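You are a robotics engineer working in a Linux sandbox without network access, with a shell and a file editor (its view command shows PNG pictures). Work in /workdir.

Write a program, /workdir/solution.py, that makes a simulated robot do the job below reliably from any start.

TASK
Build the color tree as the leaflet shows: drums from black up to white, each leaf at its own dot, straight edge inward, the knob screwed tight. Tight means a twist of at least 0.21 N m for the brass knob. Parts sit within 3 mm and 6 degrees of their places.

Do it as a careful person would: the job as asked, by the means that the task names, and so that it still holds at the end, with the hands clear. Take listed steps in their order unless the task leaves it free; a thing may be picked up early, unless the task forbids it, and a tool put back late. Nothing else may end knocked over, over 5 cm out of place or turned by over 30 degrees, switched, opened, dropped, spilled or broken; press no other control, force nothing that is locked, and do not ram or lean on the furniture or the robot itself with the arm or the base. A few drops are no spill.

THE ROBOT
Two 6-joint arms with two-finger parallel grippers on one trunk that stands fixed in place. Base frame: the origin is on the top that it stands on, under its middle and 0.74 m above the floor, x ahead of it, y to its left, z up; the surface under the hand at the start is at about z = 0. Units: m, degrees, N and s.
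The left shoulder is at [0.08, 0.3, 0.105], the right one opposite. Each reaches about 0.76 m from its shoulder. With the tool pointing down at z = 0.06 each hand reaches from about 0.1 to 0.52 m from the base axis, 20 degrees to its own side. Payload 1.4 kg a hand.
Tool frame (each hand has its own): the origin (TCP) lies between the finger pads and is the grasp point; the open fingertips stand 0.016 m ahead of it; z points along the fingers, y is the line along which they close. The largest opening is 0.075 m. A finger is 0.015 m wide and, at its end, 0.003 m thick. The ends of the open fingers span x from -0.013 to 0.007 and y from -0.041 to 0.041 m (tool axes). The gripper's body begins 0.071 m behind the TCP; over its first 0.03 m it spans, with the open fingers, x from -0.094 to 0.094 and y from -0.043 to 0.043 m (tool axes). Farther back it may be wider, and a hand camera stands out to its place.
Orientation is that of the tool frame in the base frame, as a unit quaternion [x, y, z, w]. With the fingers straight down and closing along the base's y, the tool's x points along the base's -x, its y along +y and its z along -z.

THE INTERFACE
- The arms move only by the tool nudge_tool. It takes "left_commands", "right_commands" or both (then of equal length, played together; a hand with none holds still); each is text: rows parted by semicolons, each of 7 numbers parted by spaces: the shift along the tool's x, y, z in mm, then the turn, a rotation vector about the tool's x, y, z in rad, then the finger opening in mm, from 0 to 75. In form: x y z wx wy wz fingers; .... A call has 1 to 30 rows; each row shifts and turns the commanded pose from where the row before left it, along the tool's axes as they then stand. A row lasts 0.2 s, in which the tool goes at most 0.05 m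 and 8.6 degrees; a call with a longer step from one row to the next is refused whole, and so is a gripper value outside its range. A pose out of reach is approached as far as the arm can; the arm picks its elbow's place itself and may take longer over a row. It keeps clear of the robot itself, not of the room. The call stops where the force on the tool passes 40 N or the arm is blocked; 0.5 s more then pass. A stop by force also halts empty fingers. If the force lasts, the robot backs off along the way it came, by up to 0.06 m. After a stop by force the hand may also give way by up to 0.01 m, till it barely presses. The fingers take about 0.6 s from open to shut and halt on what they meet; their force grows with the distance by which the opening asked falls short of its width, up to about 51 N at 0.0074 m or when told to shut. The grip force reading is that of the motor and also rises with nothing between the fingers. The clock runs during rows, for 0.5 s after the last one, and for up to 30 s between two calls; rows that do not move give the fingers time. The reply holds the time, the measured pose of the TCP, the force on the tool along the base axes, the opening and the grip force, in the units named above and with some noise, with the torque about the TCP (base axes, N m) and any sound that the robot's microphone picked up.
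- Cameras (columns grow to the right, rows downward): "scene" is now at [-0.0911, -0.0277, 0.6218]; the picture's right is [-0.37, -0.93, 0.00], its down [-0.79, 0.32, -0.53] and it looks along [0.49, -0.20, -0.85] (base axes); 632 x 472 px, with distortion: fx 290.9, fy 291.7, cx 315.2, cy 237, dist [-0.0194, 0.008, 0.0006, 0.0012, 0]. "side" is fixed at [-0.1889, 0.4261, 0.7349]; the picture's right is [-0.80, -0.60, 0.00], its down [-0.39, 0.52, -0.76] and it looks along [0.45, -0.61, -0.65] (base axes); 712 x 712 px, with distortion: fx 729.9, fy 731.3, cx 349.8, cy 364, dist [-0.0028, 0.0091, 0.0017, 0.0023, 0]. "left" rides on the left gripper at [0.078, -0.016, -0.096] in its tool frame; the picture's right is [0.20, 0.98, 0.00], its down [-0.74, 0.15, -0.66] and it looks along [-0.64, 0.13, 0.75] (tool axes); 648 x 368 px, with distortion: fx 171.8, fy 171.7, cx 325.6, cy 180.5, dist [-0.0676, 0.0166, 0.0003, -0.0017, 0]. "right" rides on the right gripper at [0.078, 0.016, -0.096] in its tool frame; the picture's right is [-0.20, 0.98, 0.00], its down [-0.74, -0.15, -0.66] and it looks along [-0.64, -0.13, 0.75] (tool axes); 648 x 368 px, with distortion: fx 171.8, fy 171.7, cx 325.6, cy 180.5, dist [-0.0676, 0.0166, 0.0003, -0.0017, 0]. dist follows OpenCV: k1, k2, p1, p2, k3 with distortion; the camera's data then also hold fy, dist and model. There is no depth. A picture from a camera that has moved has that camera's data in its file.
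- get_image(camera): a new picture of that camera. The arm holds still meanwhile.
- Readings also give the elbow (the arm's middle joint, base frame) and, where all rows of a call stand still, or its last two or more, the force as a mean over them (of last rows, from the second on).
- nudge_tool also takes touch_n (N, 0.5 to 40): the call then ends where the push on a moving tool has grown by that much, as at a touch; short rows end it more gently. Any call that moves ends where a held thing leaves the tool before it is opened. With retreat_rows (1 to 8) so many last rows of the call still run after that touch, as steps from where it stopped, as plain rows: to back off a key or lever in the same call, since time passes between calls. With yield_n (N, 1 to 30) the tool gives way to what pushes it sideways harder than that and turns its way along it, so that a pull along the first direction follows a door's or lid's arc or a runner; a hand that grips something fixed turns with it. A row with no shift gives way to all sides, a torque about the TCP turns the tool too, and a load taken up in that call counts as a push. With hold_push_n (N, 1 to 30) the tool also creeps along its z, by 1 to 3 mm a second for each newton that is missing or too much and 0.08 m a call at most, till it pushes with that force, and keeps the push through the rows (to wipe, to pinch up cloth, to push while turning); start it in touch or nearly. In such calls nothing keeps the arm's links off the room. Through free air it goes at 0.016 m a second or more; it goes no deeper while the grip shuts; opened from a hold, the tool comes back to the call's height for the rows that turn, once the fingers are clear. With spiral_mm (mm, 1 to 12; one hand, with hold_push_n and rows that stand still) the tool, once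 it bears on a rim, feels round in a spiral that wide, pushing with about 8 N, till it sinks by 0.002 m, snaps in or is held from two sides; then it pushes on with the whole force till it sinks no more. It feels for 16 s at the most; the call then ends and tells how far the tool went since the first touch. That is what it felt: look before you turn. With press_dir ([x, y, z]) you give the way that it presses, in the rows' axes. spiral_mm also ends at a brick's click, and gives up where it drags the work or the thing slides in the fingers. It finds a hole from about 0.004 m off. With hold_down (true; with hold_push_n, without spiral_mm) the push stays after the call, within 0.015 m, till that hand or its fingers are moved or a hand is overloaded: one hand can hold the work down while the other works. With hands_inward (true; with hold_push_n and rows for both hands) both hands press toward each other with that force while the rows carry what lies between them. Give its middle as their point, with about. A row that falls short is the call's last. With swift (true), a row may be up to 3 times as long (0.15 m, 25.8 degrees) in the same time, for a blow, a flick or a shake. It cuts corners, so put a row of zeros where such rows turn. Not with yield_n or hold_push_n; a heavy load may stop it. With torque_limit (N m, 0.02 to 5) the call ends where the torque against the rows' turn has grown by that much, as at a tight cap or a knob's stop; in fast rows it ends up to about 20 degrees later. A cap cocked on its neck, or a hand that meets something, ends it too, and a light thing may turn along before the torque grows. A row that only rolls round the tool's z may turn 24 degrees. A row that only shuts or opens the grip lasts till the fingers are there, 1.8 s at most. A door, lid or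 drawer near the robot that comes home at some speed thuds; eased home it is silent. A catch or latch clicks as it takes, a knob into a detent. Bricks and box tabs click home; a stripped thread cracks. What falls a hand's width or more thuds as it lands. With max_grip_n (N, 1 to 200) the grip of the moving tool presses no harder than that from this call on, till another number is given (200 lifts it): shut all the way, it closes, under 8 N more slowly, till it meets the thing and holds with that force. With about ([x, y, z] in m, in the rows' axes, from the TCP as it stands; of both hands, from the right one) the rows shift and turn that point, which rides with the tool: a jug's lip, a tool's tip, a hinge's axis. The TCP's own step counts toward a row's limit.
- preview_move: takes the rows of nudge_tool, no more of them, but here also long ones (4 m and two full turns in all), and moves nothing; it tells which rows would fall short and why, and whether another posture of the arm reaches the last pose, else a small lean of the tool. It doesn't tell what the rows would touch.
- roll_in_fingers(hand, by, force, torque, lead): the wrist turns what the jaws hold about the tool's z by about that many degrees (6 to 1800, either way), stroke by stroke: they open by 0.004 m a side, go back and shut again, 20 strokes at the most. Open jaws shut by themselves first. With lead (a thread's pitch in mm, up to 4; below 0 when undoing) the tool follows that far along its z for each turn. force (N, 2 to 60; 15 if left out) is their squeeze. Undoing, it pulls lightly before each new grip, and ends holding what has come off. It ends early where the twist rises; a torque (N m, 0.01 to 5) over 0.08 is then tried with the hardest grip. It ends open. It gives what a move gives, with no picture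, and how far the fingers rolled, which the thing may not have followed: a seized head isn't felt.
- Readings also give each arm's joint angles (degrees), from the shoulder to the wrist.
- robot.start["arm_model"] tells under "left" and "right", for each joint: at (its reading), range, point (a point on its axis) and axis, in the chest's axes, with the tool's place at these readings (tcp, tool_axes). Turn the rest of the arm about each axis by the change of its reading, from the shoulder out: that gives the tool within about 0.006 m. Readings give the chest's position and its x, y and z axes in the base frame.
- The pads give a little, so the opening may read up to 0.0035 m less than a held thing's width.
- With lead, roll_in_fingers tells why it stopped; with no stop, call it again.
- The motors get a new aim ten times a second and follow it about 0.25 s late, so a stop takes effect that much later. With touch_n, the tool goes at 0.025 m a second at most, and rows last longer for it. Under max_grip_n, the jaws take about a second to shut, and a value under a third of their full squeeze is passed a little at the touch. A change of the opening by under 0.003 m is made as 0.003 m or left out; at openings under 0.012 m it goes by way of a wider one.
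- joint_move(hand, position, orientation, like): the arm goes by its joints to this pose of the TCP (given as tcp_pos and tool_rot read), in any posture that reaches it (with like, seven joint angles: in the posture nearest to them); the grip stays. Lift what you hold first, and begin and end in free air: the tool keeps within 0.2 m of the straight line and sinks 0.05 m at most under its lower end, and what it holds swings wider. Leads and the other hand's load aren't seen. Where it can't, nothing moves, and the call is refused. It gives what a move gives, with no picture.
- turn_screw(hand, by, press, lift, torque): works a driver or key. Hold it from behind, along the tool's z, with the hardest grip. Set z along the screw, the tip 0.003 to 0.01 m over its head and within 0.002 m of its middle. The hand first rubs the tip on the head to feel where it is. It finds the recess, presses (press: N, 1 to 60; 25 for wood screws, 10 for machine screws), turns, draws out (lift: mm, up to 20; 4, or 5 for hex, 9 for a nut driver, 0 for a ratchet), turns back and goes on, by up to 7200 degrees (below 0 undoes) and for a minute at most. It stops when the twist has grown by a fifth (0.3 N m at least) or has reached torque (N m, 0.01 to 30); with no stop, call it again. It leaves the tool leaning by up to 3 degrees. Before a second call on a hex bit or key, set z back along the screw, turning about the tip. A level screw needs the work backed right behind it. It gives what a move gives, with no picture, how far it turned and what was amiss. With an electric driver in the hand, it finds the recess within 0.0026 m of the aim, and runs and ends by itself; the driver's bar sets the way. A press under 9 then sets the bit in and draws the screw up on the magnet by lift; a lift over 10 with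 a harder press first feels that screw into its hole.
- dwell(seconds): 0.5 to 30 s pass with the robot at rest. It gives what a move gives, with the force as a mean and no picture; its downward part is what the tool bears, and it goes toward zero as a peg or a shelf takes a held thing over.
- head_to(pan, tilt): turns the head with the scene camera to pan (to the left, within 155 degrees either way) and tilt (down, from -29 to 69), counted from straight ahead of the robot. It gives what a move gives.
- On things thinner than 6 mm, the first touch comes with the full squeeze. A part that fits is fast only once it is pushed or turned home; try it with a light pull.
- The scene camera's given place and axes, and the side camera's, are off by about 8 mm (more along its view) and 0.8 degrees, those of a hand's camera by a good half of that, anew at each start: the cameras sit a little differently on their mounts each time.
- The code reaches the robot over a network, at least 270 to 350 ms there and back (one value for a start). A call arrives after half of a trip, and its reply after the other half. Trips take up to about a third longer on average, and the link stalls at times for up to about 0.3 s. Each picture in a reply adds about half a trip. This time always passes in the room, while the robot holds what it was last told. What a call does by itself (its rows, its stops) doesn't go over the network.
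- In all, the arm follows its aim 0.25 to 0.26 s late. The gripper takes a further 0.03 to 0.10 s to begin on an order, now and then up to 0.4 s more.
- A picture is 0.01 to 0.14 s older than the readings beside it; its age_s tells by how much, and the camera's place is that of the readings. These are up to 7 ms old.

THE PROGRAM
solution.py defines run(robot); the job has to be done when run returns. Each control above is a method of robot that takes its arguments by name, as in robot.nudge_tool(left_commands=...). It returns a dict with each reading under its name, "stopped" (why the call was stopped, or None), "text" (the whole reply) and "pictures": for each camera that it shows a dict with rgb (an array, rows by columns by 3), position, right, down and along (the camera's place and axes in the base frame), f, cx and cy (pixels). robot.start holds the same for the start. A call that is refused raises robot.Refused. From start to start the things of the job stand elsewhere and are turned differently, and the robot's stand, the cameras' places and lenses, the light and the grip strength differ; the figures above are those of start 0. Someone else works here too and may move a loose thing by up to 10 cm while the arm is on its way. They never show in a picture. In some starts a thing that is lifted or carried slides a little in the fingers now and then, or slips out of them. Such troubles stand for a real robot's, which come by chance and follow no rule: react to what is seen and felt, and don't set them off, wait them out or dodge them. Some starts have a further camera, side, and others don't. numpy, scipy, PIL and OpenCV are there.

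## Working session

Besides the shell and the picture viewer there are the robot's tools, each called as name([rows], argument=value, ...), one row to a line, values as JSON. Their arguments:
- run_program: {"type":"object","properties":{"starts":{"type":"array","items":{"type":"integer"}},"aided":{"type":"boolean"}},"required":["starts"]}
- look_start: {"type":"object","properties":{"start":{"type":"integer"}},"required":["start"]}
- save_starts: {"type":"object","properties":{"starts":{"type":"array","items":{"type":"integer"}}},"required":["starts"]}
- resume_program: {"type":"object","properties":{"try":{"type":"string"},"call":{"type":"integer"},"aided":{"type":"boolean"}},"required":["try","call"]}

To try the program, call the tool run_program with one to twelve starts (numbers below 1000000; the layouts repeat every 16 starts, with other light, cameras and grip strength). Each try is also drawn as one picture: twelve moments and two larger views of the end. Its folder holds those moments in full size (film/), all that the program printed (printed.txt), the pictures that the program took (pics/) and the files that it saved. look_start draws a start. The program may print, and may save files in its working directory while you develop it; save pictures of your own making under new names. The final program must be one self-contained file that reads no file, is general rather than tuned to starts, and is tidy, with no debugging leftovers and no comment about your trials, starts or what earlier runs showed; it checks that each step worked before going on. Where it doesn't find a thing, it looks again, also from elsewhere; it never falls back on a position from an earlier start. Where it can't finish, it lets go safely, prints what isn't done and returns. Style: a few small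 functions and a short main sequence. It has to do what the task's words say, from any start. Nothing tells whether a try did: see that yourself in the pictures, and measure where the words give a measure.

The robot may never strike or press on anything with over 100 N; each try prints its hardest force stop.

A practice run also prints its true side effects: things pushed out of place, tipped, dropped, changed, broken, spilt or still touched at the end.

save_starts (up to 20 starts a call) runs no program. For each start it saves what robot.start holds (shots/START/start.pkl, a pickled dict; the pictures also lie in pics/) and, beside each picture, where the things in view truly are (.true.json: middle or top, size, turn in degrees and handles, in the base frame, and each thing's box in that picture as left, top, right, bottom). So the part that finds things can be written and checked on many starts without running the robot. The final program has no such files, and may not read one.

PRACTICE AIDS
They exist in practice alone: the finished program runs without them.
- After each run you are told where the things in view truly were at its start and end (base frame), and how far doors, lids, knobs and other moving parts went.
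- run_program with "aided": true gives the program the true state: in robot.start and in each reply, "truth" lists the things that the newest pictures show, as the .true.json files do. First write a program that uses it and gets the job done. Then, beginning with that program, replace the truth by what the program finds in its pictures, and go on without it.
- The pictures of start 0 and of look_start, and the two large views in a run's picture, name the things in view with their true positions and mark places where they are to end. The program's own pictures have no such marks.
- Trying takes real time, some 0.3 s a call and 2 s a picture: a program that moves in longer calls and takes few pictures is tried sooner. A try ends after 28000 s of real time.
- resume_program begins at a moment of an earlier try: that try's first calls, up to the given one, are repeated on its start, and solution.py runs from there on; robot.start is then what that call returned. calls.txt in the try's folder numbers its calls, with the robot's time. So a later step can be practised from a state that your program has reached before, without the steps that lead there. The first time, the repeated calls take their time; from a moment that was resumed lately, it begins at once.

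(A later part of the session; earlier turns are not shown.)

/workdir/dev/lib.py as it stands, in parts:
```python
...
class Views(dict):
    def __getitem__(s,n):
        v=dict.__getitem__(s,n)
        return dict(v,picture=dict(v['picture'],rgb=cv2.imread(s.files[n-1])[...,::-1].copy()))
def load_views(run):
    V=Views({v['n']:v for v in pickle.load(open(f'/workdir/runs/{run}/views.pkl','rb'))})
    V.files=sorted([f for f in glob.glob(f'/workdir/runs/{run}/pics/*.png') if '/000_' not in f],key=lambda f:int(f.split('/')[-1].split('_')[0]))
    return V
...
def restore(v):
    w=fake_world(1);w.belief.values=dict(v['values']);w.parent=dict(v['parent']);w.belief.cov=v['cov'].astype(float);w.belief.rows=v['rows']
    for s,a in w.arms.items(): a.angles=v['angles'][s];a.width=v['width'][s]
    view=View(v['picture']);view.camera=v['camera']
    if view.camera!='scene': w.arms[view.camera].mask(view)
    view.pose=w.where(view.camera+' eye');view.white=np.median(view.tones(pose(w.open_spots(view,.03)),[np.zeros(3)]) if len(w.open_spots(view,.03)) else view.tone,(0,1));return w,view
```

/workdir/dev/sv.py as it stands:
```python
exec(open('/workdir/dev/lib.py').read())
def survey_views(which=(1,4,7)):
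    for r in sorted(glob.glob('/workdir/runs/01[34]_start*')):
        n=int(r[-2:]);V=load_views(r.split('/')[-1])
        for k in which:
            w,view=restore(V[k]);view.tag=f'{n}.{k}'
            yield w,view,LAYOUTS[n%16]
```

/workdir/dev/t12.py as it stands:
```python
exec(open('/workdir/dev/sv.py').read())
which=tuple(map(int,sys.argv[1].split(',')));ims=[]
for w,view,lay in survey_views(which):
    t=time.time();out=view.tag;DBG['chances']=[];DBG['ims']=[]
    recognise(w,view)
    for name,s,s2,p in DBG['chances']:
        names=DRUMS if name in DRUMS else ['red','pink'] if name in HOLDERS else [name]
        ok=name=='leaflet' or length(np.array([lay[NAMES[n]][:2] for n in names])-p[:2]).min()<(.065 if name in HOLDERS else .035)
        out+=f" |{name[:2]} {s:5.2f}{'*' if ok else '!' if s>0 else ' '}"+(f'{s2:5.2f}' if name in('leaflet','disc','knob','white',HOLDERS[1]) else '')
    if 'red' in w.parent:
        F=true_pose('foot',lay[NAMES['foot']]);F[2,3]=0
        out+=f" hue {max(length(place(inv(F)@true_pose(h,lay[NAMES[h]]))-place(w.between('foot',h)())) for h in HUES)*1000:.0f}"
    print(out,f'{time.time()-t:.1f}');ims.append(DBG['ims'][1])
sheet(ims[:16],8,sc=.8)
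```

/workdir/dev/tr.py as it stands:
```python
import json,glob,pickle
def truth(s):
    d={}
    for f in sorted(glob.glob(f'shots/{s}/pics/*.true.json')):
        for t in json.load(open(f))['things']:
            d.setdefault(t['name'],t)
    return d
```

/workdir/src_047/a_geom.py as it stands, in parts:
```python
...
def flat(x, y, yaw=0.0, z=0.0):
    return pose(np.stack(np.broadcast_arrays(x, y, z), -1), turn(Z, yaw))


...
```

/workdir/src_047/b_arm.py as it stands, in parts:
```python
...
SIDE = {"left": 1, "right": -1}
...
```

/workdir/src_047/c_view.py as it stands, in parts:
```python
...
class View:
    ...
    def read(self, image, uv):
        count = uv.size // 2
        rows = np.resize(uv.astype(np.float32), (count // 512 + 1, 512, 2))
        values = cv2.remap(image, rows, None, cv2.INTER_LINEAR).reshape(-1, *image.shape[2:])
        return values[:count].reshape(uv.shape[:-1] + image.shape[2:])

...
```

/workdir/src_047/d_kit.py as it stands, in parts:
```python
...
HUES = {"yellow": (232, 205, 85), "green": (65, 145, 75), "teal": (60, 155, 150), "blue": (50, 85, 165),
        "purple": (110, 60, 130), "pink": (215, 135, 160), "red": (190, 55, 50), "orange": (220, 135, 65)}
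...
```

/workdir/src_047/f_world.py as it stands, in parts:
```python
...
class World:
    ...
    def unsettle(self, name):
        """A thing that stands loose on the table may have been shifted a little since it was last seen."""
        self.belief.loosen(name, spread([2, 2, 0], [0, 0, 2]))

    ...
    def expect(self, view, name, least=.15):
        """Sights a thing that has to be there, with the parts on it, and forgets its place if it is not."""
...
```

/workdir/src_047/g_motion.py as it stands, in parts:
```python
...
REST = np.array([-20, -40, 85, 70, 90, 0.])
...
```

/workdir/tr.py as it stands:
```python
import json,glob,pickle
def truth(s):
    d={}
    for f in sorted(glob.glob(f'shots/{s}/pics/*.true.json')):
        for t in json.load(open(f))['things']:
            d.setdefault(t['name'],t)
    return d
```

```bash
cd /workdir && cat src/d_kit.py src/e_belief.py && cat dev/lib.py | head -120
```

```text
# ---------------------------------------------------------------- the shapes of the fingers and the kit

FINGER_BACK = np.array([[6.7, 3.3, 12.5], [6.7, 5, 3.5], [6.7, 7.2, -8.5], [6.7, 13.7, -25.5], [6, 25.2, -50.5]]) / 1000
FINGER_PAD = np.array([[-9.8, .4, 12.5], [-17.8, .4, 3.5], [-25.8, .4, -8.5], [-37.8, .4, -25.5]]) / 1000
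FINGER_TIP = np.array([[6.7, .5, 16.5], [6.7, 2.5, 16.5]]) / 1000
FINGER_ROOT = np.array([[6, 27, -70], [6, 0, -70], [-60, 0, -60]]) / 1000
PALM = np.array([[x, y, z] for x in (.012, -.09) for y in (-.06, .06) for z in (-.056, -.085)])

FOOT_RADIUS, FOOT_TOP, ROD_TOP, ROD_RADIUS = .098, .026, .173, .004
DOT_CIRCLE, DOT_RADIUS = .0806, .0076
CHIP_WIDTH, CHIP_HEIGHT, TAB_HEIGHT, LEAF_HEIGHT, LEAF_HALF = .021, .0234, .015, .132, .002
TAB_INNER, TAB_OUTER, TAB_WIDTH = .0015, .0405, .039
LEAF_SEAT = np.array([.024, 0, .012])
WOOD = (200, 165, 115)
HUES = {"yellow": (232, 205, 85), "green": (65, 145, 75), "teal": (60, 155, 150), "blue": (50, 85, 165),
        "purple": (110, 60, 130), "pink": (215, 135, 160), "red": (190, 55, 50), "orange": (220, 135, 65)}
DARKER, LIGHTER = (-1, 0, 0), (1, 0, 0)


def finger(points, opening, sign):
    return (points + Y * opening / 2) * [1, sign, 1]


def finger_outline(opening):
    parts = []
    for sign in (1, -1):
        for points, outward, count in ((FINGER_BACK, sign * Y, 4), (FINGER_PAD, -sign * Y, 4), (FINGER_TIP, X + Z, 2)):
            points = finger(points, opening, sign)
            parts += [line(a, b, outward, count, step=DARKER, weight=.3) for a, b in zip(points, points[1:])]
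    return np.vstack(parts)


def seat(hue):
    """Where a leaf stands in the foot's frame: the dots follow each other in the order of HUES."""
    return flat(0, 0, 45 * list(HUES).index(hue)) @ pose(LEAF_SEAT)


class Foot:
    balls = np.zeros((0, 4))

    def outline(self, eye):
        parts = []
        for index, hue in enumerate(HUES.values()):
            out, side, _ = turn(Z, 45 * index).T
            parts.append(ring(out * DOT_CIRCLE + Z * FOOT_TOP, DOT_RADIUS, 14, step=tone(hue) - tone(WOOD)))
            for sign in (1, -1):
                at = Z * FOOT_TOP + sign * side * .003
                parts.append(line(at + out * .028, at + out * .061, sign * side, 4, step=DARKER, weight=.05))
        return np.vstack(parts)

    def solids(self, frame):
        return [post(FOOT_RADIUS, 0, FOOT_TOP, frame), post(ROD_RADIUS, 0, ROD_TOP, frame)]


class Round:
    """A drum, the disc or the knob; its frame lies in the middle of its underside."""

    def __init__(self, radius, height, bevel, hole, colour):
        self.radius, self.height, self.bevel, self.hole, self.colour = radius, height, bevel, hole, colour
        self.span, self.opening = 2 * radius, min(2 * radius + .02, .075)
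        self.middle, self.balls = Z * height / 2, np.array([[0, 0, height / 2, radius]])
        self.flipped, self.lying = pose(Z * height, turn(X, 180)), pose(Z * radius, turn(X, -90)) @ pose(-self.middle)

    def outline(self, eye):
        step = chroma(self.colour)
        rim = ring(np.zeros(3), self.radius - self.bevel, 32, step=step, weight=.3)
        out = rim[:, 6:9].copy()
        ray = eye - rim[:, :3] - Z * self.height / 2
        normal = unit(np.sign(ray[:, 2:]) * (out * ray[:, 2:] - Z * (ray * out).sum(1)[:, None]))
        rim[:, :3] += self.bevel * normal + Z * np.where(normal[:, 2:] > 0, self.height - self.bevel, self.bevel)
        rim[:, 6:9] = normal
        parts = [rim]
        if eye[2] > self.height:
            crease = ring(Z * (self.height - .3 * self.bevel), self.radius - .3 * self.bevel, 24, weight=.1)
            parts.append(crease[(crease[:, 6:9] @ eye) > self.radius + .3 * length(eye[:2])])
            if self.hole:
                parts.append(ring(Z * self.height, self.hole, 10, step=DARKER, weight=.3))
        grazing = np.degrees(np.arccos(min(self.radius / length(eye[:2]), 1)))
        for sign in (1, -1):
            out = turn(Z, bearing(eye) + sign * grazing) @ X
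            parts.append(line(out * self.radius + Z * self.bevel, out * self.radius + Z * (self.height - self.bevel),
                              out, round(self.height / .004), step=step, weight=.3))
        return np.vstack(parts)

    def solids(self, frame):
        return [post(self.radius, 0, self.height, frame)]


class Leaf:
    """Its frame lies at the foot of the straight edge: x points to the stepped edge, z up."""
    span, opening = 2 * LEAF_HALF, .028

    def __init__(self, hue, rows):
        self.colour, self.widths = HUES[hue], CHIP_WIDTH * np.array(rows)
        self.levels = TAB_HEIGHT + CHIP_HEIGHT * np.arange(len(rows) + 1)
        corners = [(TAB_INNER, 0), (TAB_OUTER, 0), (TAB_OUTER, TAB_HEIGHT)]
        for width, low, high in zip(self.widths, self.levels, self.levels[1:]):
            corners += [(width, low), (width, high)]
        corners += [(0, LEAF_HEIGHT), (0, TAB_HEIGHT), (TAB_INNER, TAB_HEIGHT)]
        self.corners = np.insert(list(dict.fromkeys(corners)), 1, 0, 1)
        self.balls = np.array([(x, 0, z, .007) for width, z in zip([.042, *self.widths], self.levels - .008)
                               for x in np.arange(.006, width, .015)])

    def outline(self, eye):
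        near = LEAF_HALF * Y * np.sign(eye[1])
        neck = np.array([[TAB_INNER, 0, TAB_HEIGHT], [TAB_OUTER, 0, TAB_HEIGHT]])
        onto_chips = dict(outward=-Z, step=tone(self.colour) - tone((230, 230, 230)), weight=.3)
        parts = [line(*neck + near, count=4, **onto_chips)]
        for end, out in zip(neck, (-X, X)):
            if (eye - end) @ out > 0:
                parts.append(line(end - near, end + near, count=2, **onto_chips))
        for before, a, b in zip(np.roll(self.corners, 1, 0), self.corners, np.roll(self.corners, -1, 0)):
            out, last = np.cross(Y, unit(b - a)), np.cross(Y, unit(a - before))
            count, facing = round(length(b - a) / .006), (eye - a) @ out > 0
            style = dict(step=chroma(self.colour) if max(a[2], b[2]) > TAB_HEIGHT else (0, 0, 0), weight=.3)
            face = -near if facing else near
            parts.append(line(a + face, b + face, out + unit(face), count, **style))
            if facing != ((eye - a) @ last > 0) and out @ (a - before) > 0:
                parts.append(line(a - near, a + near, out + last, 2, **style))
        return np.vstack(parts)

    def solids(self, frame):
        return [block((0, -LEAF_HALF, 0), (self.widths.max(), LEAF_HALF, LEAF_HEIGHT), frame)]


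class Holder:
    """Its frame lies under its middle, turned as its leaves are."""
    half, height = np.array([.04, .095]), .024
    seats = [pose((-.021, y, .010)) for y in (.069, .023, -.023, -.069)]

    def outline(self, eye):
        parts = []
        for out in (X, Y, -X, -Y):
            side = np.cross(Z, out)
            middle, reach = out * (np.abs(out[:2]) @ self.half), side * (np.abs(side[:2]) @ self.half)
            for at in [middle + Z * self.height] + [middle] * int((eye - middle) @ out > 0):
                parts.append(line(at - reach, at + reach, out, round(length(reach) / .006), weight=.1))
        return np.vstack(parts)

    def solids(self, frame):
        return [block((*-self.half, 0), (*self.half, self.height), frame)]


class Leaflet:
    """Its frame lies in the middle of its lower edge."""
    half, height, slope = .21, .297, turn(Y, 28)

    def outline(self, eye):
        up, ends = self.slope @ Z * self.height, (-self.half * Y, self.half * Y)
        sides = [line(end, end + up / 2, end, 8, step=LIGHTER, weight=.02) for end in ends]
        return np.vstack(sides + [line(*ends, -X - Z, 24, step=LIGHTER, weight=.02)])

    def solids(self, frame):
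        return [block((-.005, -self.half, 0), (.06, self.half, self.height), frame @ pose(turn=self.slope))]


HOLDERS = ["first holder", "second holder"]
LEAF_PLACES = [(holder, place_in_holder) for holder in HOLDERS for place_in_holder in Holder.seats]
DRUMS = ["black", "dark grey", "light grey", "white"]
STACK = DRUMS + ["disc", "knob"]
LEAF_STEPS = [["blue", "teal", "green"], ["purple", "yellow"], ["pink", "red", "orange"]]
KIT = {"foot": Foot(), "leaflet": Leaflet(), HOLDERS[0]: Holder(), HOLDERS[1]: Holder(),
       "disc": Round(.028, .014, .001, .005, WOOD), "knob": Round(.016, .018, .003, 0, (170, 125, 40)),
       "black": Round(.019, .031, .001, .005, (35, 35, 35)), "dark grey": Round(.019, .028, .001, .005, (90, 90, 90)),
       "light grey": Round(.019, .032, .001, .005, (170, 170, 170)),
       "white": Round(.019, .029, .001, .005, (235, 235, 235))}
KIT |= {hue: Leaf(hue, rows) for hue, rows in {
    "yellow": (2, 2, 3, 4, 4), "green": (2, 3, 4, 3, 2), "teal": (2, 3, 3, 3, 2), "blue": (3, 4, 3, 2, 2),
    "purple": (4, 4, 3, 3, 2), "pink": (2, 2, 3, 4, 3), "red": (3, 4, 4, 3, 2), "orange": (2, 3, 4, 4, 2)}.items()}


def seat_height(name):
    return FOOT_TOP + sum(KIT[below].height for below in STACK[:STACK.index(name)])


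def landing(name):
    """The height at which a part comes to rest on the rod; the knob is caught by its thread."""
    return ROD_TOP - .006 if name == "knob" else seat_height(name)


def title(name):
    return name + (" drum" if name in DRUMS else " leaf" if name in HUES else "")


# ---------------------------------------------------------------- what is known, and how well

def shifted(value, change):
    return value @ motion(change) if value.ndim == 2 else value + change


class Belief:
    """Named poses and offsets with one joint covariance: an extended Kalman filter."""

    def __init__(self):
        self.values, self.rows, self.cov = {}, {}, np.zeros((0, 0))

    def put(self, name, value, cov):
        if name not in self.rows:
            self.rows[name] = len(self.cov) + np.arange(len(cov))
            self.cov = np.pad(self.cov, (0, len(cov)))
        self.values[name] = value
        self.loosen(name, cov, keep=0)

    def loosen(self, name, cov, keep=1.0):
        rows = self.rows[name]
        self.cov[rows] *= np.reshape(keep, (-1, 1))
        self.cov[:, rows] *= keep
        self.cov[np.ix_(rows, rows)] += cov

    def slope(self, function):
        """The pose that a function makes of the values, and its change with each of them."""
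        used = set()
        base = function(lambda name: used.add(name) or self.values[name])
        slope = np.zeros((6, len(self.cov)))
        for name in used:
            varied = self.values | {name: shifted(self.values[name], 1e-6 * np.eye(len(self.rows[name])))}
            slope[:, self.rows[name]] = vector(inv(base) @ function(varied.get)).T / 1e-6
        return base, slope

    def doubt(self, function):
        slope = self.slope(function)[1]
        return slope @ self.cov @ slope.T

    def redefine(self, name, function):
        self.values[name], slope = self.slope(function)
        change = np.eye(len(self.cov))
        change[self.rows[name]] = slope
        self.cov = change @ self.cov @ change.T

    def observe(self, function, fit, noise):
        """Takes in a measurement of the function's pose."""
        before, change = self.values, np.zeros(len(self.cov))
        for _ in range(2):
            expected, slope = self.slope(function)
            share = self.cov @ slope.T @ inv(np.eye(6) + fit.information @ (slope @ self.cov @ slope.T + noise))
            change = share @ (fit.information @ (vector(inv(expected) @ fit.seen) + slope @ change) + fit.pull)
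            self.values = {name: shifted(value, change[self.rows[name]]) for name, value in before.items()}
        self.cov -= share @ fit.information @ slope @ self.cov
        self.cov = (self.cov + self.cov.T) / 2


import sys,glob,pickle,json
sys.path.insert(0,'/workdir/dev')
for _f in sorted(glob.glob('/workdir/src/[a-z]*_*.py')): exec(compile(open(_f).read(),_f,'exec'))
for _f in ('layouts','dbg'): exec(compile(open(f'/workdir/dev/{_f}.py').read(),_f+'.py','exec'))
np.set_printoptions(precision=2,suppress=True,linewidth=200)
from tr import truth
def draw(view,fits,size=(175,125),sc=4,txt=''):
    v=cv2.resize(view.rgb[...,::-1].clip(0,255).astype(np.uint8),None,fx=sc,fy=sc,interpolation=cv2.INTER_CUBIC)
    m=cv2.resize(view.free,None,fx=sc,fy=sc)<.5;v[m]=v[m]*.7+[60,0,0]
    fits=[f for f in fits if hasattr(f,'uv')]
    for f in fits:
        for u,w in zip(f.uv,f.agree): cv2.circle(v,tuple(((u+.5)*sc-.5).round().astype(int).clip(-9999,9999)),1,(0,255,0) if w>.35 else (0,0,255),-1)
    c=np.clip(np.median(fits[0].uv,0),0,view.rgb.shape[1::-1])*sc if fits else np.array(v.shape[1::-1])/2
    v=cv2.getRectSubPix(v,(size[0]*sc,size[1]*sc),tuple(map(float,c.round())))
    cv2.putText(v,txt,(4,14),0,.5,(0,255,255),1)
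    return v
def sheet(ims,cols,f='v/a.png',sc=1):
    ims=list(ims)+[ims[0]*0]*(-len(ims)%cols)
    m=np.vstack([np.hstack(ims[i:i+cols]) for i in range(0,len(ims),cols)])
    cv2.imwrite(f,cv2.resize(m,None,fx=sc,fy=sc,interpolation=cv2.INTER_AREA))
def tcp_of(rd,h): return pose(rd[h+'_tcp_pos'],Rotation.from_quat(rd[h+'_tool_rot']).as_matrix())
def adjoint(t):
    out = np.kron(np.eye(2), t[:3, :3])
    out[:3, 3:] = np.cross(t[:3, 3], t[:3, :3].T).T
    return out

class Fake:
    """kinematic stand-in"""
    def __init__(s,n): s.start=pickle.load(open(f'/workdir/shots/{n}/start.pkl','rb'))
def fake_world(n):
    w=World(Fake(n));seed(w,LAYOUTS[n%16],0)
    w.add('leaflet',flat(*LEAFLETS[n%16]),spread(3,1));w.fence_in()
    for a in w.arms.values(): a.angles=REST;a.aim=a.read=links(a.side,a.angles)[-1]
    return w
class Views(dict):
    def __getitem__(s,n):
        v=dict.__getitem__(s,n)
        return dict(v,picture=dict(v['picture'],rgb=cv2.imread(s.files[n-1])[...,::-1].copy()))
def load_views(run):
    V=Views({v['n']:v for v in pickle.load(open(f'/workdir/runs/{run}/views.pkl','rb'))})
    V.files=sorted([f for f in glob.glob(f'/workdir/runs/{run}/pics/*.png') if '/000_' not in f],key=lambda f:int(f.split('/')[-1].split('_')[0]))
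    return V
def fit_tiles(run,ids):
    out=[]
    for i in ids:
        m=cv2.imread(f'/workdir/runs/{run}/fits{i//20:02d}.jpg');r,c=divmod(i%20,5);out.append(m[r*300:r*300+300,c*300:c*300+300])
    return out
def crop(v,box=None,sc=1,g=1):
    im=v['picture']['rgb'][...,::-1]
    if box: im=im[box[1]:box[3],box[0]:box[2]]
    im=cv2.resize((255*(im/255)**g).astype(np.uint8),None,fx=sc,fy=sc,interpolation=cv2.INTER_CUBIC)
    cv2.putText(im,str(v['n']),(4,14),0,.5,(0,255,255),1)
    return im
def restore(v):
    w=fake_world(1);w.belief.values=dict(v['values']);w.parent=dict(v['parent']);w.belief.cov=v['cov'].astype(float);w.belief.rows=v['rows']
    for s,a in w.arms.items(): a.angles=v['angles'][s];a.width=v['width'][s]
    view=View(v['picture']);view.camera=v['camera']
    if view.camera!='scene': w.arms[view.camera].mask(view)
    view.pose=w.where(view.camera+' eye');view.white=np.median(view.tones(pose(w.open_spots(view,.03)),[np.zeros(3)]) if len(w.open_spots(view,.03)) else view.tone,(0,1));return w,view
```

```bash
cd /workdir && cat src/b_arm.py | sed -n 1,93p && grep -n "def allow_slide" -A8 src/g_motion.py && grep -n "def take_hold" -A22 src/g_motion.py && grep -n "def doubt_drum" -A16 src/i_rounds.py; ls -d runs/*/views.pkl | tail -20; for d in $(ls -d runs/*/views.pkl | xargs -n1 dirname); do n=$(ls $d/pics 2>/dev/null | wc -l); [ $n -gt 20 ] && echo $d $n; done
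```

```text
# ---------------------------------------------------------------- the arms' kinematics and bodies

SIDE = {"left": 1, "right": -1}
OTHER = {"left": "right", "right": "left"}
LIMITS = np.array([[-148, 173], [-88, 118], [20, 175], [-88, 88], [8, 172], [-118, 118]], float)
UPPER_ARM, FOREARM, WRIST, TCP = .264, np.array([.245, .06]), .0739, np.array([.044, 0, .1664])
LINK_BALLS = {0: [(0, 0, -60, 56), (5, 0, 0, 56)],
              1: [(0, 0, 55, 38), (0, 0, 110, 38), (0, 0, 160, 48), (0, 0, 210, 56)],
              2: [(0, 0, 0, 60), (-45, 0, 40, 56)] + [(-60, 0, z, 38) for z in (100, 150, 200)],
              3: [(0, 0, 0, 46), (0, 0, 40, 46)],
              4: [(0, 0, 0, 46), (0, 0, 40, 40)]}
HAND_BALLS = [(x, y, -88, 29) for x in (-18, -66) for y in (-22, 22)] + [(25, 0, -112, 20), (55, 0, -110, 18)]
FINGER_BALLS = [(3, 2, 12, 4), (-5, 2, 12, 4), (1, 3, 1, 6), (-13, 2, 1, 6), (-2, 6, -16, 10), (-22, 4, -16, 10),
                (-9, 11, -42, 18), (-42, 8, -46, 17)]
NO_BALLS = np.zeros((0, 4))
HEAD_POLE = [post(.055, 0, .11), post(.03, 0, .7, pose(.08 * Z, turn(Y, -14)))]
STANDS = HEAD_POLE + [solid for y in (.3, -.3) for solid in (block((.005, y - .115, 0), (.125, y + .115, .058)),
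                                                             post(.06, 0, .145, pose((.06, y, 0))))]


def arm_base(side):
    return np.array([.06, .3 * SIDE[side], .105])


def tool(spot, heading, lean):
    """A tool pose with level jaws whose fingers lean from straight down toward the heading."""
    return pose(spot, turn(Z, heading) @ turn(Y, 180 - lean))


def links(side, q):
    """The frames of the six joints, each after its turn, and of the tool."""
    s, q = SIDE[side], np.moveaxis(q, -1, 0)
    steps = [pose(arm_base(side), turn(Z, -s * q[0])), pose(.02 * X, turn(Y, q[1])),
             pose(UPPER_ARM * Z, turn(Y, q[2])), pose((-FOREARM[1], 0, FOREARM[0]), turn(Y, q[3])),
             pose(WRIST * Z, turn(X, s * (90 - q[4]))), pose(turn=turn(Z, -s * q[5])), pose(TCP)]
    frames = [steps[0]]
    for step in steps[1:]:
        frames.append(frames[-1] @ step)
    return frames


def joints(side, t):
    """The joint angles for tool poses; out of reach, the elbow's angle falls below its range."""
    s, x, z = SIDE[side], t[..., :3, 0], t[..., :3, 2]
    wrist = apply(t, -TCP) - arm_base(side)
    out = unit(wrist * [1, 1, 0])
    pitch = np.arctan2((z * out).sum(-1), z[..., 2]) % (2 * np.pi)
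    ahead = (wrist * out).sum(-1) - .02 - WRIST * np.sin(pitch)
    above = wrist[..., 2] - WRIST * np.cos(pitch)
    fore = length(FOREARM)
    cosine = (ahead ** 2 + above ** 2 - UPPER_ARM ** 2 - fore ** 2) / (2 * UPPER_ARM * fore)
    bend = np.arccos(np.clip(cosine, -1, 1))
    shoulder = np.arctan2(ahead, above) - np.arctan2(fore * np.sin(bend), UPPER_ARM + fore * np.cos(bend))
    elbow = bend + np.arctan2(FOREARM[1], FOREARM[0]) - np.maximum(cosine - 1, 0)
    hinge = out * np.cos(pitch)[..., None] - Z * np.sin(pitch)[..., None]
    roll = np.arctan2((x * np.cross(z, hinge)).sum(-1), (x * hinge).sum(-1))
    swing = np.arcsin(np.clip((z * np.cross(Z, out)).sum(-1), -1, 1))
    return np.degrees(np.stack([-s * np.radians(bearing(out)), shoulder, elbow, pitch - shoulder - elbow,
                                np.pi / 2 + s * swing, -s * roll], -1))


def slack(q):
    """Degrees left to the nearest joint limit; the axis of the first joint counts as a limit for the wrist."""
    pitches = np.radians(np.cumsum(q[..., 1:4], -1))
    ahead = np.sin(pitches) @ [UPPER_ARM, FOREARM[0], WRIST] - FOREARM[1] * np.cos(pitches[..., 1])
    return np.minimum(np.minimum(q - LIMITS[:, 0], LIMITS[:, 1] - q).min(-1), 500 * ahead + 1)


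def torques(side, frames, spot, force):
    """The torque (N m) of a force at a spot on each joint, in the sense of its angle."""
    axes = (-SIDE[side] * Z, Y, Y, Y, -SIDE[side] * X, -SIDE[side] * Z)
    return np.stack([(np.cross(spot - place(frame), force) * (frame[..., :3, :3] @ axis)).sum(-1)
                     for frame, axis in zip(frames, axes)], -1)


def weight_torques(side, q):
    frames = links(side, q)
    spots = [place(frame) for frame in frames]
    masses = [(1, .8, (spots[1] + spots[2]) / 2), (2, 1, (spots[2] + spots[3]) / 2), (3, .4, spots[4]),
              (5, .9, apply(frames[5], .05 * Z))]
    return sum(torques(side, frames, spot, -9.8 * mass * Z) * (np.arange(6) <= link) for link, mass, spot in masses)


def body(side, q, opening, load=NO_BALLS):
    """The arm as balls (x, y, z, radius); load holds further balls in the tool frame."""
    fingers = [(x, sign * (y + opening / 2), z, r) for x, y, z, r in FINGER_BALLS for sign in (1, -1)]
    hand = np.array(HAND_BALLS + [(78, -16 * SIDE[side], -96, 19)] + fingers) / 1000
    groups = {link: np.array(balls) / 1000 for link, balls in LINK_BALLS.items()} | {6: np.vstack([hand, load])}
    frames = links(side, q)
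    centres = np.concatenate([apply(frames[link], balls[:, :3]) for link, balls in groups.items()], -2)
    return centres, np.concatenate([balls[:, 3] for balls in groups.values()])


190:    def allow_slide(self, much):
191-        """The thing in the hand may have slid and turned by so many mm and degrees, and more if it can droop."""
192-        held = self.world.belief.values[self.load]
193-        closing = abs(held[1, :3].round())
194-        degrees = much * (4 if self.holds_edges() else 1)
195-        self.world.belief.loosen(self.load, spread(much * (1 - closing), degrees * closing, place(inv(held))))
196-
197-    def gap_to_robot(self, centres, radii, other=None):
198-        """The least gap of the arm's balls to the stands, its own upper arm and the other arm."""
167:    def take_hold(self, name, width, middle=np.zeros(3)):
168-        """Shuts the fingers on a thing, which then lies square to the jaws with a middle point between them."""
169-        world = self.world
170-        self.grip(0)
171-        note("hold", name, self.width)  #DBG
172-        if self.width < .0015 or abs(self.width - width + .001) > .003:
173-            if not world.parent[name]:
174-                world.forget(name)
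175-            elif self.other.load == name:
176-                self.other.allow_slide(5)
177-            raise Trouble("the fingers missed the " + title(name))
178-        world.fasten(name, self.side)
179-        world.handled.add(name)
180-        held = world.belief.values[name]
181-        closing = held[1, :3].round()
182-        square = motion(np.r_[0, 0, 0, np.cross(held[:3, :3] @ closing, Y)]) @ held
183-        world.belief.values[name] = pose(-apply(square, middle) * Y) @ square
184-        world.belief.loosen(name, spread(.4, .3), keep=np.r_[1 - abs(closing), abs(closing)])
185-        self.allow_slide(.8)
186-
187-    def holds_edges(self):
188-        return self.load in HUES and self.width > TAB_WIDTH / 2
189-
62:def doubt_drum(world, view, name):
63-    """How much better than its own the outline of the next lighter drum fits, which differs in height."""
64-    where = world.where(name)
65-    doubt = 2 * (world.belief.doubt(world.between(view.camera + " eye", name)) + spread(1.5, .4))
66-    own, other = (view.fit(KIT[drum].outline(apply(inv(where), place(view.pose))), where, doubt).match
67-                  for drum in DRUMS[DRUMS.index(name):][:2])
68-    note("twin", name, own, other)  #DBG
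69-    return other - own
70-
71-
72-def take_round(name, arm, heading, lean):
73-    world, doubt = arm.world, 0
74-    grip = lambda: pinch(name, place(world.where(name)), heading, lean)
75-    arm.travel(backed(grip(), .06))
76-    for way in (.025, 0):
77-        view = world.look(arm.side)
78-        if name in DRUMS[:-1]:
runs/038_start132/views.pkl
runs/038_start136/views.pkl
runs/038_start137/views.pkl
runs/038_start138/views.pkl
runs/038_start141/views.pkl
runs/041_start143/views.pkl
runs/041_start146/views.pkl
runs/041_start149/views.pkl
runs/041_start152/views.pkl
runs/042_start143/views.pkl
runs/042_start146/views.pkl
runs/042_start149/views.pkl
runs/042_start152/views.pkl
runs/043_start143/views.pkl
runs/043_start149/views.pkl
runs/046_start155/views.pkl
runs/048_start167/views.pkl
runs/048_start168/views.pkl
runs/048_start172/views.pkl
runs/048_start174/views.pkl
runs/048_start167 418
runs/048_start168 464
runs/048_start172 436
runs/048_start174 442
```

```bash
cd /workdir && (time (python3 /tmp/t12.py 048_start168 048_start172 > /tmp/o1.txt & python3 /tmp/t12.py 048_start174 048_start167 > /tmp/o2.txt; wait)) 2>&1 | grep real; cat /tmp/o1.txt /tmp/o2.txt | head -50
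```

```text
real	0m15.752s
048_start168 yell gree teal blue purp pink red oran
 teal    scene [  13   37   49   37   16   14   15   13] /75 tea  peer [  19   39   52   31   21   17   18   16] /64 tea
 blue    scene [  10   17   33   42   26   13   13   15] /77 blu  peer [  15   13   36   48   24   13   15   13] /64 blu
 green   scene [  16   48   42   22   14   14   14   13] /76 gre  peer [   9   30   26    8   10    8   10    5] /64 gre
 purple  scene [  16   20   18   27   47   29   27   15] /78 pur  peer [   7   10   10   15   39   17   17    8] /73 pur
 yellow  scene [  49   26   19   16   18   28   32   37] /78 yel  peer [  32   11   12   11   11   19   18   19] /69 yel
 orange  scene [  33   17   21   17   15   33   35   47] /74 ora  peer [  33   16   15   14   17   31   34   41] /65 ora
 red     scene [  21   13   15   14   18   34   20   26] /75 pin  peer [  22   16   20   19   21   25   23   23] /65 pin
 pink    scene [  21   12   13   14   40   25   57   35] /74 red  peer [  20   10    8   14   32   24   40   26] /65 red
048_start172 yell gree teal blue purp pink red oran
 green   scene [  17   44   45   31   16   22   15   16] /74 tea  peer [  22   45   37   18   18   17   17   17] /65 gre
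 teal    scene [  13   35   46   33   19   14   15   14] /75 tea  peer [  14   36   46   32   18   12   15    8] /64 tea
 blue    scene [  19   18   34   43   29   16   14   12] /74 blu  peer [  10   12   23   48   31   16   16   11] /65 blu
 yellow  scene [  37   21   17   17   17   24   24   26] /76 yel  peer [  32   15   14   14   14   24   27   28] /67 yel
 purple  scene [  11   14   22   39   47   16   15   12] /69 pur  peer [  15   14   18   24   51   27   25   14] /65 pur
 pink    scene [  19   13   14   13   20   40   20   22] /75 pin  peer [  16   13   16   18   27   32   22   20] /65 pin
 red     scene [  26   16   15   19   36   30   46   34] /75 red  peer [  28   15   13   18   37   30   52   34] /66 red
 orange  scene [  30   15   15   16   17   32   32   44] /77 ora  peer [  33   18   14   13   14   28   30   36] /65 ora
048_start174 yell gree teal blue purp pink red oran
 blue    scene [  15   23   30   43   32   18   21   18] /73 blu  peer [  10   12   25   41   18   11   14   12] /65 blu
 teal    scene [  12   39   52   36   18   19   17    9] /76 tea  peer [  13   37   51   33   17   14   13   13] /64 tea
 green   scene [  21   54   48   19   16   19   15   16] /74 gre  peer [  25   24   23   18   18   24   15   27] /65 ora
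 yellow  scene [  53   19   21   18   17   30   27   31] /74 yel  peer [  37   15   14   15   13   26   23   28] /67 yel
 purple  scene [  12   14   19   35   53   15   19   13] /77 pur  peer [  10   12   15   23   43   16   14   11] /64 pur
 pink    scene [  25   15   16   15   25   44   25   29] /75 pin  peer [  14   12   15   18   17   26   14   11] /65 pin
 red     scene [  30   13   17   16   41   33   58   40] /73 red  peer [  20   17   15   17   27   19   32   21] /64 red
 orange  scene [  35    9   10   10   11   35   36   51] /69 ora  peer [  26    9   14   10   13   27   26   37] /65 ora
048_start167 yell gree teal blue purp pink red oran
 teal    scene [  14   36   46   33   18   15   15   14] /77 tea  peer [  16   37   48   29   18   15   15   13] /64 tea
 green   scene [  16   40   38   28   18   19   15   15] /73 gre  peer [  21   46   37   23   18   17   16   19] /64 gre
 blue    scene [  13   16   30   43   22   15   15   14] /73 blu  peer [  13   18   35   44   33   17   17   13] /66 blu
 purple  scene [  18   18   23   23   36   22   21   16] /74 pur  peer [  14   15   16   17   50   25   27   13] /64 pur
 yellow  scene [  34   19   20   17   17   24   24   30] /74 yel  peer [  40   20   20   15   16   23   26   29] /68 yel
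 red     scene [  26   18   20   18   32   27   45   34] /74 red  peer [  30   14   12   16   33   31   52   34] /64 red
 orange  scene [  28   13   10   11   14   29   30   51] /75 ora  peer [  33   18   16   15   18   28   31   43] /65 ora
 pink    scene [  15   14   14   13   21   33   20   19] /75 pin  peer [  23   15   17   17   20   27   26   24] /66 pin
```

```bash
cd /workdir && grep -nE "stroke|turned|TROUBLE|expect foot|dots" runs/048_start168/log.txt | grep -B4 -A8 -E "turned" | cut -c1-170 | head -90; grep -n "def plan_stroke" -A25 src/*.py | cut -c1-170; grep -n "def rest" -A14 src/g_motion.py
```

```text
317:[435s c167] expect foot 0.530
318:[435s c167] dots -13.514
334:[465s c177] expect foot 0.520
335:[465s c177] dots -16.696
336:[465s c177] turned -16.000 13.176 [-2.8 -3.  -0. ] -9.209 [0.25, -0.096, 0.087, -10.0, 0]
388:[535s c208] expect foot 0.458
389:[535s c208] dots -15.730
395:[541s c210] expect foot 0.402
396:[541s c210] dots -13.546
402:[544s c212] expect foot 0.389
403:[544s c212] dots -14.968
423:[574s c222] expect foot 0.408
424:[574s c222] dots -14.383
--
434:[588s c225] expect foot 0.454
435:[588s c225] dots -6.671
449:[619s c234] expect foot 0.407
450:[619s c234] dots -9.495
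451:[619s c234] turned -130.000 13.176 [-9.5 -1.5 -0. ] -137.976 [0.243, -0.095, 0.087, -139.0, 0]
508:[692s c266] expect foot 0.223
509:[692s c266] dots -0.850
516:[698s c268] expect foot 0.297
517:[698s c268] dots -0.821
524:[702s c270] expect foot 0.250
525:[702s c270] dots 0.479
545:[726s c279] expect foot 0.239
546:[726s c279] dots -0.896
--
557:[735s c282] expect foot 0.434
558:[735s c282] dots -12.280
572:[760s c290] expect foot 0.424
573:[760s c290] dots -11.264
574:[760s c290] turned 28.000 13.176 [-7.8 -2.9 -0. ] -109.736 [0.245, -0.097, 0.087, -110.0, 0]
649:[874s c337] expect foot 0.388
650:[874s c337] dots -14.845
658:[879s c339] expect foot 0.355
659:[879s c339] dots -14.989
667:[883s c341] expect foot 0.334
668:[883s c341] dots -14.700
689:[908s c350] expect foot 0.357
690:[908s c350] dots -14.254
--
702:[921s c353] expect foot 0.382
703:[921s c353] dots -3.880
721:[956s c363] expect foot 0.390
722:[956s c363] dots -3.570
723:[956s c363] turned -124.000 14.161 [-10.2   0.2  -0. ] 125.146 [0.242, -0.094, 0.087, 125.0, 0]
797:[1067s c411] expect foot 0.332
798:[1067s c411] dots -19.127
807:[1073s c413] expect foot 0.356
808:[1073s c413] dots -17.989
817:[1077s c415] expect foot 0.362
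818:[1077s c415] dots -18.969
841:[1106s c425] expect foot 0.314
842:[1106s c425] dots -20.297
--
959:[1230s c474] expect foot 0.392
960:[1230s c474] dots -1.545
978:[1259s c483] expect foot 0.364
979:[1259s c483] dots -1.131
980:[1259s c483] turned 76.000 14.161 [-1.6  2.1 -0. ] -157.117 [0.25, -0.092, 0.087, -158.0, 0]
1029:[1325s c512] expect foot 0.353
1030:[1325s c512] dots -10.276
1041:[1331s c514] expect foot 0.332
1042:[1331s c514] dots -10.735
1053:[1335s c516] expect foot 0.331
1054:[1335s c516] dots -10.264
1079:[1364s c526] expect foot 0.316
1080:[1364s c526] dots -10.797
--
1095:[1376s c529] expect foot 0.261
1096:[1376s c529] dots 0.000
1118:[1414s c540] expect foot 0.200
1119:[1414s c540] dots 0.799
1120:[1414s c540] turned 128.000 15.173 [-6.1  2.4 -0. ] -13.757 [0.246, -0.092, 0.087, -57.0, 0]
1122:[1414s c540] stroke right 20 56.528 -16.000 [248.1 -87.2   0.   -0.   -0.  -13.8]
1134:[1422s c543] expect foot 0.176
1135:[1422s c543] dots 0.640
1153:[1447s c551] expect foot 0.166
1154:[1447s c551] dots 0.237
1155:[1447s c551] turned -16.000 15.173 [-6.6 -4.4 -0. ] -27.582 [0.246, -0.098, 0.087, -73.0, 0]
1209:[1525s c584] expect foot 0.155
1210:[1525s c584] dots 7.279
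1223:[1529s c586] expect foot 0.163
1224:[1529s c586] dots 8.399
1225:[1529s c586] TROUBLE the foot is not where it was
1229:[1529s c587] stroke left 30 -50.285 -28.000 [249.4 -93.2   0.1   0.    0.  -74.1]
1242:[1544s c591] expect foot 0.395
1243:[1544s c591] dots 0.000
1263:[1576s c601] expect foot 0.411
src/i_rounds.py:255:def plan_stroke(world, grip, angle):
src/i_rounds.py-256-    """The free arm, lean and first heading for the longest part of a turn about the rod, and that part."""
src/i_rounds.py-257-    plans = []
src/i_rounds.py-258-    for arm, lean in itertools.product(world.arms.values(), range(20, 46, 5)):
src/i_rounds.py-259-        easy = easy_headings(arm, lambda headings: grip(headings, lean))
src/i_rounds.py-260-        if len(easy) > 2 and not arm.load:
src/i_rounds.py-261-            part = np.clip(angle, -np.ptp(easy), np.ptp(easy))
src/i_rounds.py-262-            far = length(place(world.where("foot")) - arm_base(arm.side))
src/i_rounds.py-263-            score = abs(part) + .1 * np.ptp(easy) - .2 * lean - 200 * far + 30 * world.whim()
src/i_rounds.py-264-            plans.append((score, arm, lean, easy.mean() - part / 2, part))
src/i_rounds.py-265-    if not plans:
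src/i_rounds.py-266-        raise Trouble("no arm can work at the rod's tip")
src/i_rounds.py-267-    return max(plans, key=lambda plan: plan[0])[1:]
src/i_rounds.py-268-
src/i_rounds.py-269-
src/i_rounds.py-270-def twist(arm, grip, headings):
src/i_rounds.py-271-    """One stroke on the knob; once it may bear on the disc, the twist is read every few degrees."""
src/i_rounds.py-272-    world = arm.world
src/i_rounds.py-273-    arm.reach(grip(headings[0]))
src/i_rounds.py-274-    arm.grip(0)
src/i_rounds.py-275-    if abs(arm.width - KIT["knob"].span + .0015) > .003:
src/i_rounds.py-276-        raise Trouble("the fingers missed the knob")
src/i_rounds.py-277-    path = arm.straining(grip(headings), -1.5 * Z, PINCH)
src/i_rounds.py-278-    seated = landing("knob") - THREAD_PITCH * world.wound / 360 <= seat_height("knob")
src/i_rounds.py-279-    for part in np.array_split(path[1:], len(path) - 1 if seated else 1):
src/i_rounds.py-280-        done = arm.play(np.vstack([part, part[-1:]]))
272:    def rest(self, swing=0):
273-        angles = REST + [swing, 0, 0, 0, 0, 0]
274-        if np.abs(self.angles - angles).max() > 4:
275-            self.travel(angles, settle=False)
276-
277-
278-def carried(name, local):
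279-    balls = KIT[name].balls
280-    return np.c_[apply(local, balls[:, :3]), balls[:, 3]]
281-
282-
283-def ball_gap(centres, radii, others, other_radii):
284-    apart = length(centres[..., :, None, :] - others[..., None, :, :])
285-    return (apart - radii[:, None] - other_radii).min((-1, -2))
286-
```

```bash
cd /workdir && cat > /tmp/t13.py <<'E'
exec(open('/workdir/dev/lib.py').read())
debug_fit=debug_look=say=lambda *a,**k:None
L=[]
note=lambda *a:L.append(a[-1])
np.set_printoptions(formatter={'float':lambda x:f'{x:5.2f}'})
for run in sys.argv[1:]:
    V=load_views(run);seen={};o=run
    for n in sorted(V.keys()):
        v=dict.__getitem__(V,n);k=sum(v['parent'].get(h)=='foot' for h in HUES)
        if v['camera']!='scene' or k<3 or 'foot' not in v['parent']: continue
        rest=all(np.abs(v['angles'][s]-REST).max()<6 for s in SIDE)
        if (k,rest) in seen: continue
        seen[k,rest]=1;row=''
        for d in (0,45,-45,20):
            w,view=restore(V[n]);w.belief.values['foot']=w.belief.values['foot']@flat(0,0,d);w.unsettle('foot');L.clear()
            try: w.expect(view,'foot');r='ok '
            except Trouble: r='NO '
            row+=f' | {r}'+' '.join(f'{x:6.2f}' for x in (L+[np.nan])[:2])
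        o+=f'\n {n:4d} k{k} rest{int(rest)}'+row
    print(o)
E
(python3 /tmp/t13.py 048_start168 048_start172 > /tmp/o1.txt & python3 /tmp/t13.py 048_start174 048_start167 > /tmp/o2.txt; wait); cat /tmp/o1.txt /tmp/o2.txt | head -50
```

```text
048_start168
  104 k3 rest0 | ok   0.49 -27.47 | NO   0.33  28.28 | NO   0.32  22.92 | NO   0.10    nan
  129 k4 rest0 | ok   0.42 -20.51 | NO   0.28  28.84 | NO   0.27  11.65 | NO   0.14    nan
  152 k5 rest0 | ok   0.37 -10.10 | NO   0.19  23.04 | ok   0.21   6.70 | NO   0.13    nan
  170 k6 rest0 | ok   0.36 -18.22 | NO   0.23  16.45 | NO   0.21  13.91 | NO   0.09    nan
  190 k7 rest0 | NO   0.23  12.68 | NO   0.15  20.87 | ok   0.40  -9.74 | NO   0.11    nan
  216 k8 rest1 | ok   0.38  -6.24 | ok   0.24   7.11 | ok   0.24   7.21 | NO   0.12    nan
048_start172
  105 k3 rest0 | ok   0.43 -17.64 | NO   0.26  25.29 | NO   0.27  13.20 | NO   0.15    nan
  125 k4 rest0 | ok   0.45 -20.22 | NO   0.27  20.36 | NO   0.29  15.25 | NO   0.11    nan
  141 k5 rest0 | ok   0.42 -17.85 | NO   0.24  16.93 | NO   0.23  13.48 | NO   0.13    nan
  159 k6 rest0 | ok   0.33 -12.80 | NO   0.18  18.02 | NO   0.18  15.83 | NO   0.11    nan
  175 k7 rest0 | ok   0.37  -8.44 | NO   0.18  12.39 | NO   0.17  14.23 | NO   0.14    nan
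  192 k8 rest1 | ok   0.31  -6.43 | NO   0.17  12.44 | ok   0.19   7.89 | NO   0.12    nan
048_start174
  108 k3 rest0 | ok   0.43 -24.11 | NO   0.33  30.87 | NO   0.27  22.17 | NO   0.12    nan
  126 k4 rest0 | ok   0.50 -16.21 | ok   0.25   7.49 | NO   0.34  18.89 | NO   0.12    nan
  142 k5 rest0 | ok   0.42  -6.86 | ok   0.22   3.47 | NO   0.24  13.60 | NO   0.13    nan
  160 k6 rest0 | ok   0.35 -14.81 | NO   0.20   9.35 | NO   0.24  14.96 | NO   0.10    nan
  176 k7 rest0 | ok   0.36  -6.34 | ok   0.19   7.29 | NO   0.16  10.18 | NO   0.11    nan
  193 k8 rest1 | ok   0.37  -7.30 | ok   0.18   7.13 | NO   0.19   8.98 | NO   0.11    nan
048_start167
  100 k3 rest0 | ok   0.45 -19.03 | NO   0.30  17.91 | NO   0.32  18.31 | NO   0.15    nan
  120 k4 rest0 | ok   0.38 -22.88 | NO   0.22  31.60 | NO   0.25  17.78 | NO   0.13    nan
  136 k5 rest0 | ok   0.34 -15.89 | NO   0.19  24.90 | NO   0.19  12.83 | NO   0.12    nan
  152 k6 rest0 | ok   0.35  -7.41 | NO   0.15    nan | NO   0.17   8.88 | NO   0.13    nan
  170 k7 rest0 | ok   0.31  -9.05 | NO   0.14    nan | NO   0.17   8.75 | NO   0.11    nan
  187 k8 rest1 | ok   0.30  -7.23 | NO   0.18   9.15 | ok   0.19   7.88 | NO   0.12    nan
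```

```bash
cd /workdir && for f in runs/*/log.txt; do grep -H "\] dots " $f; done | awk '{print $NF, $1,$2}' > /tmp/dots.txt; wc -l /tmp/dots.txt; awk '$1>1.5' /tmp/dots.txt | sort -n | head -50
```

```text
561 /tmp/dots.txt
2.529 runs/036_start138/log.txt:[85s c25]
7.279 runs/048_start168/log.txt:[1525s c584]
8.399 runs/048_start168/log.txt:[1529s c586]
```

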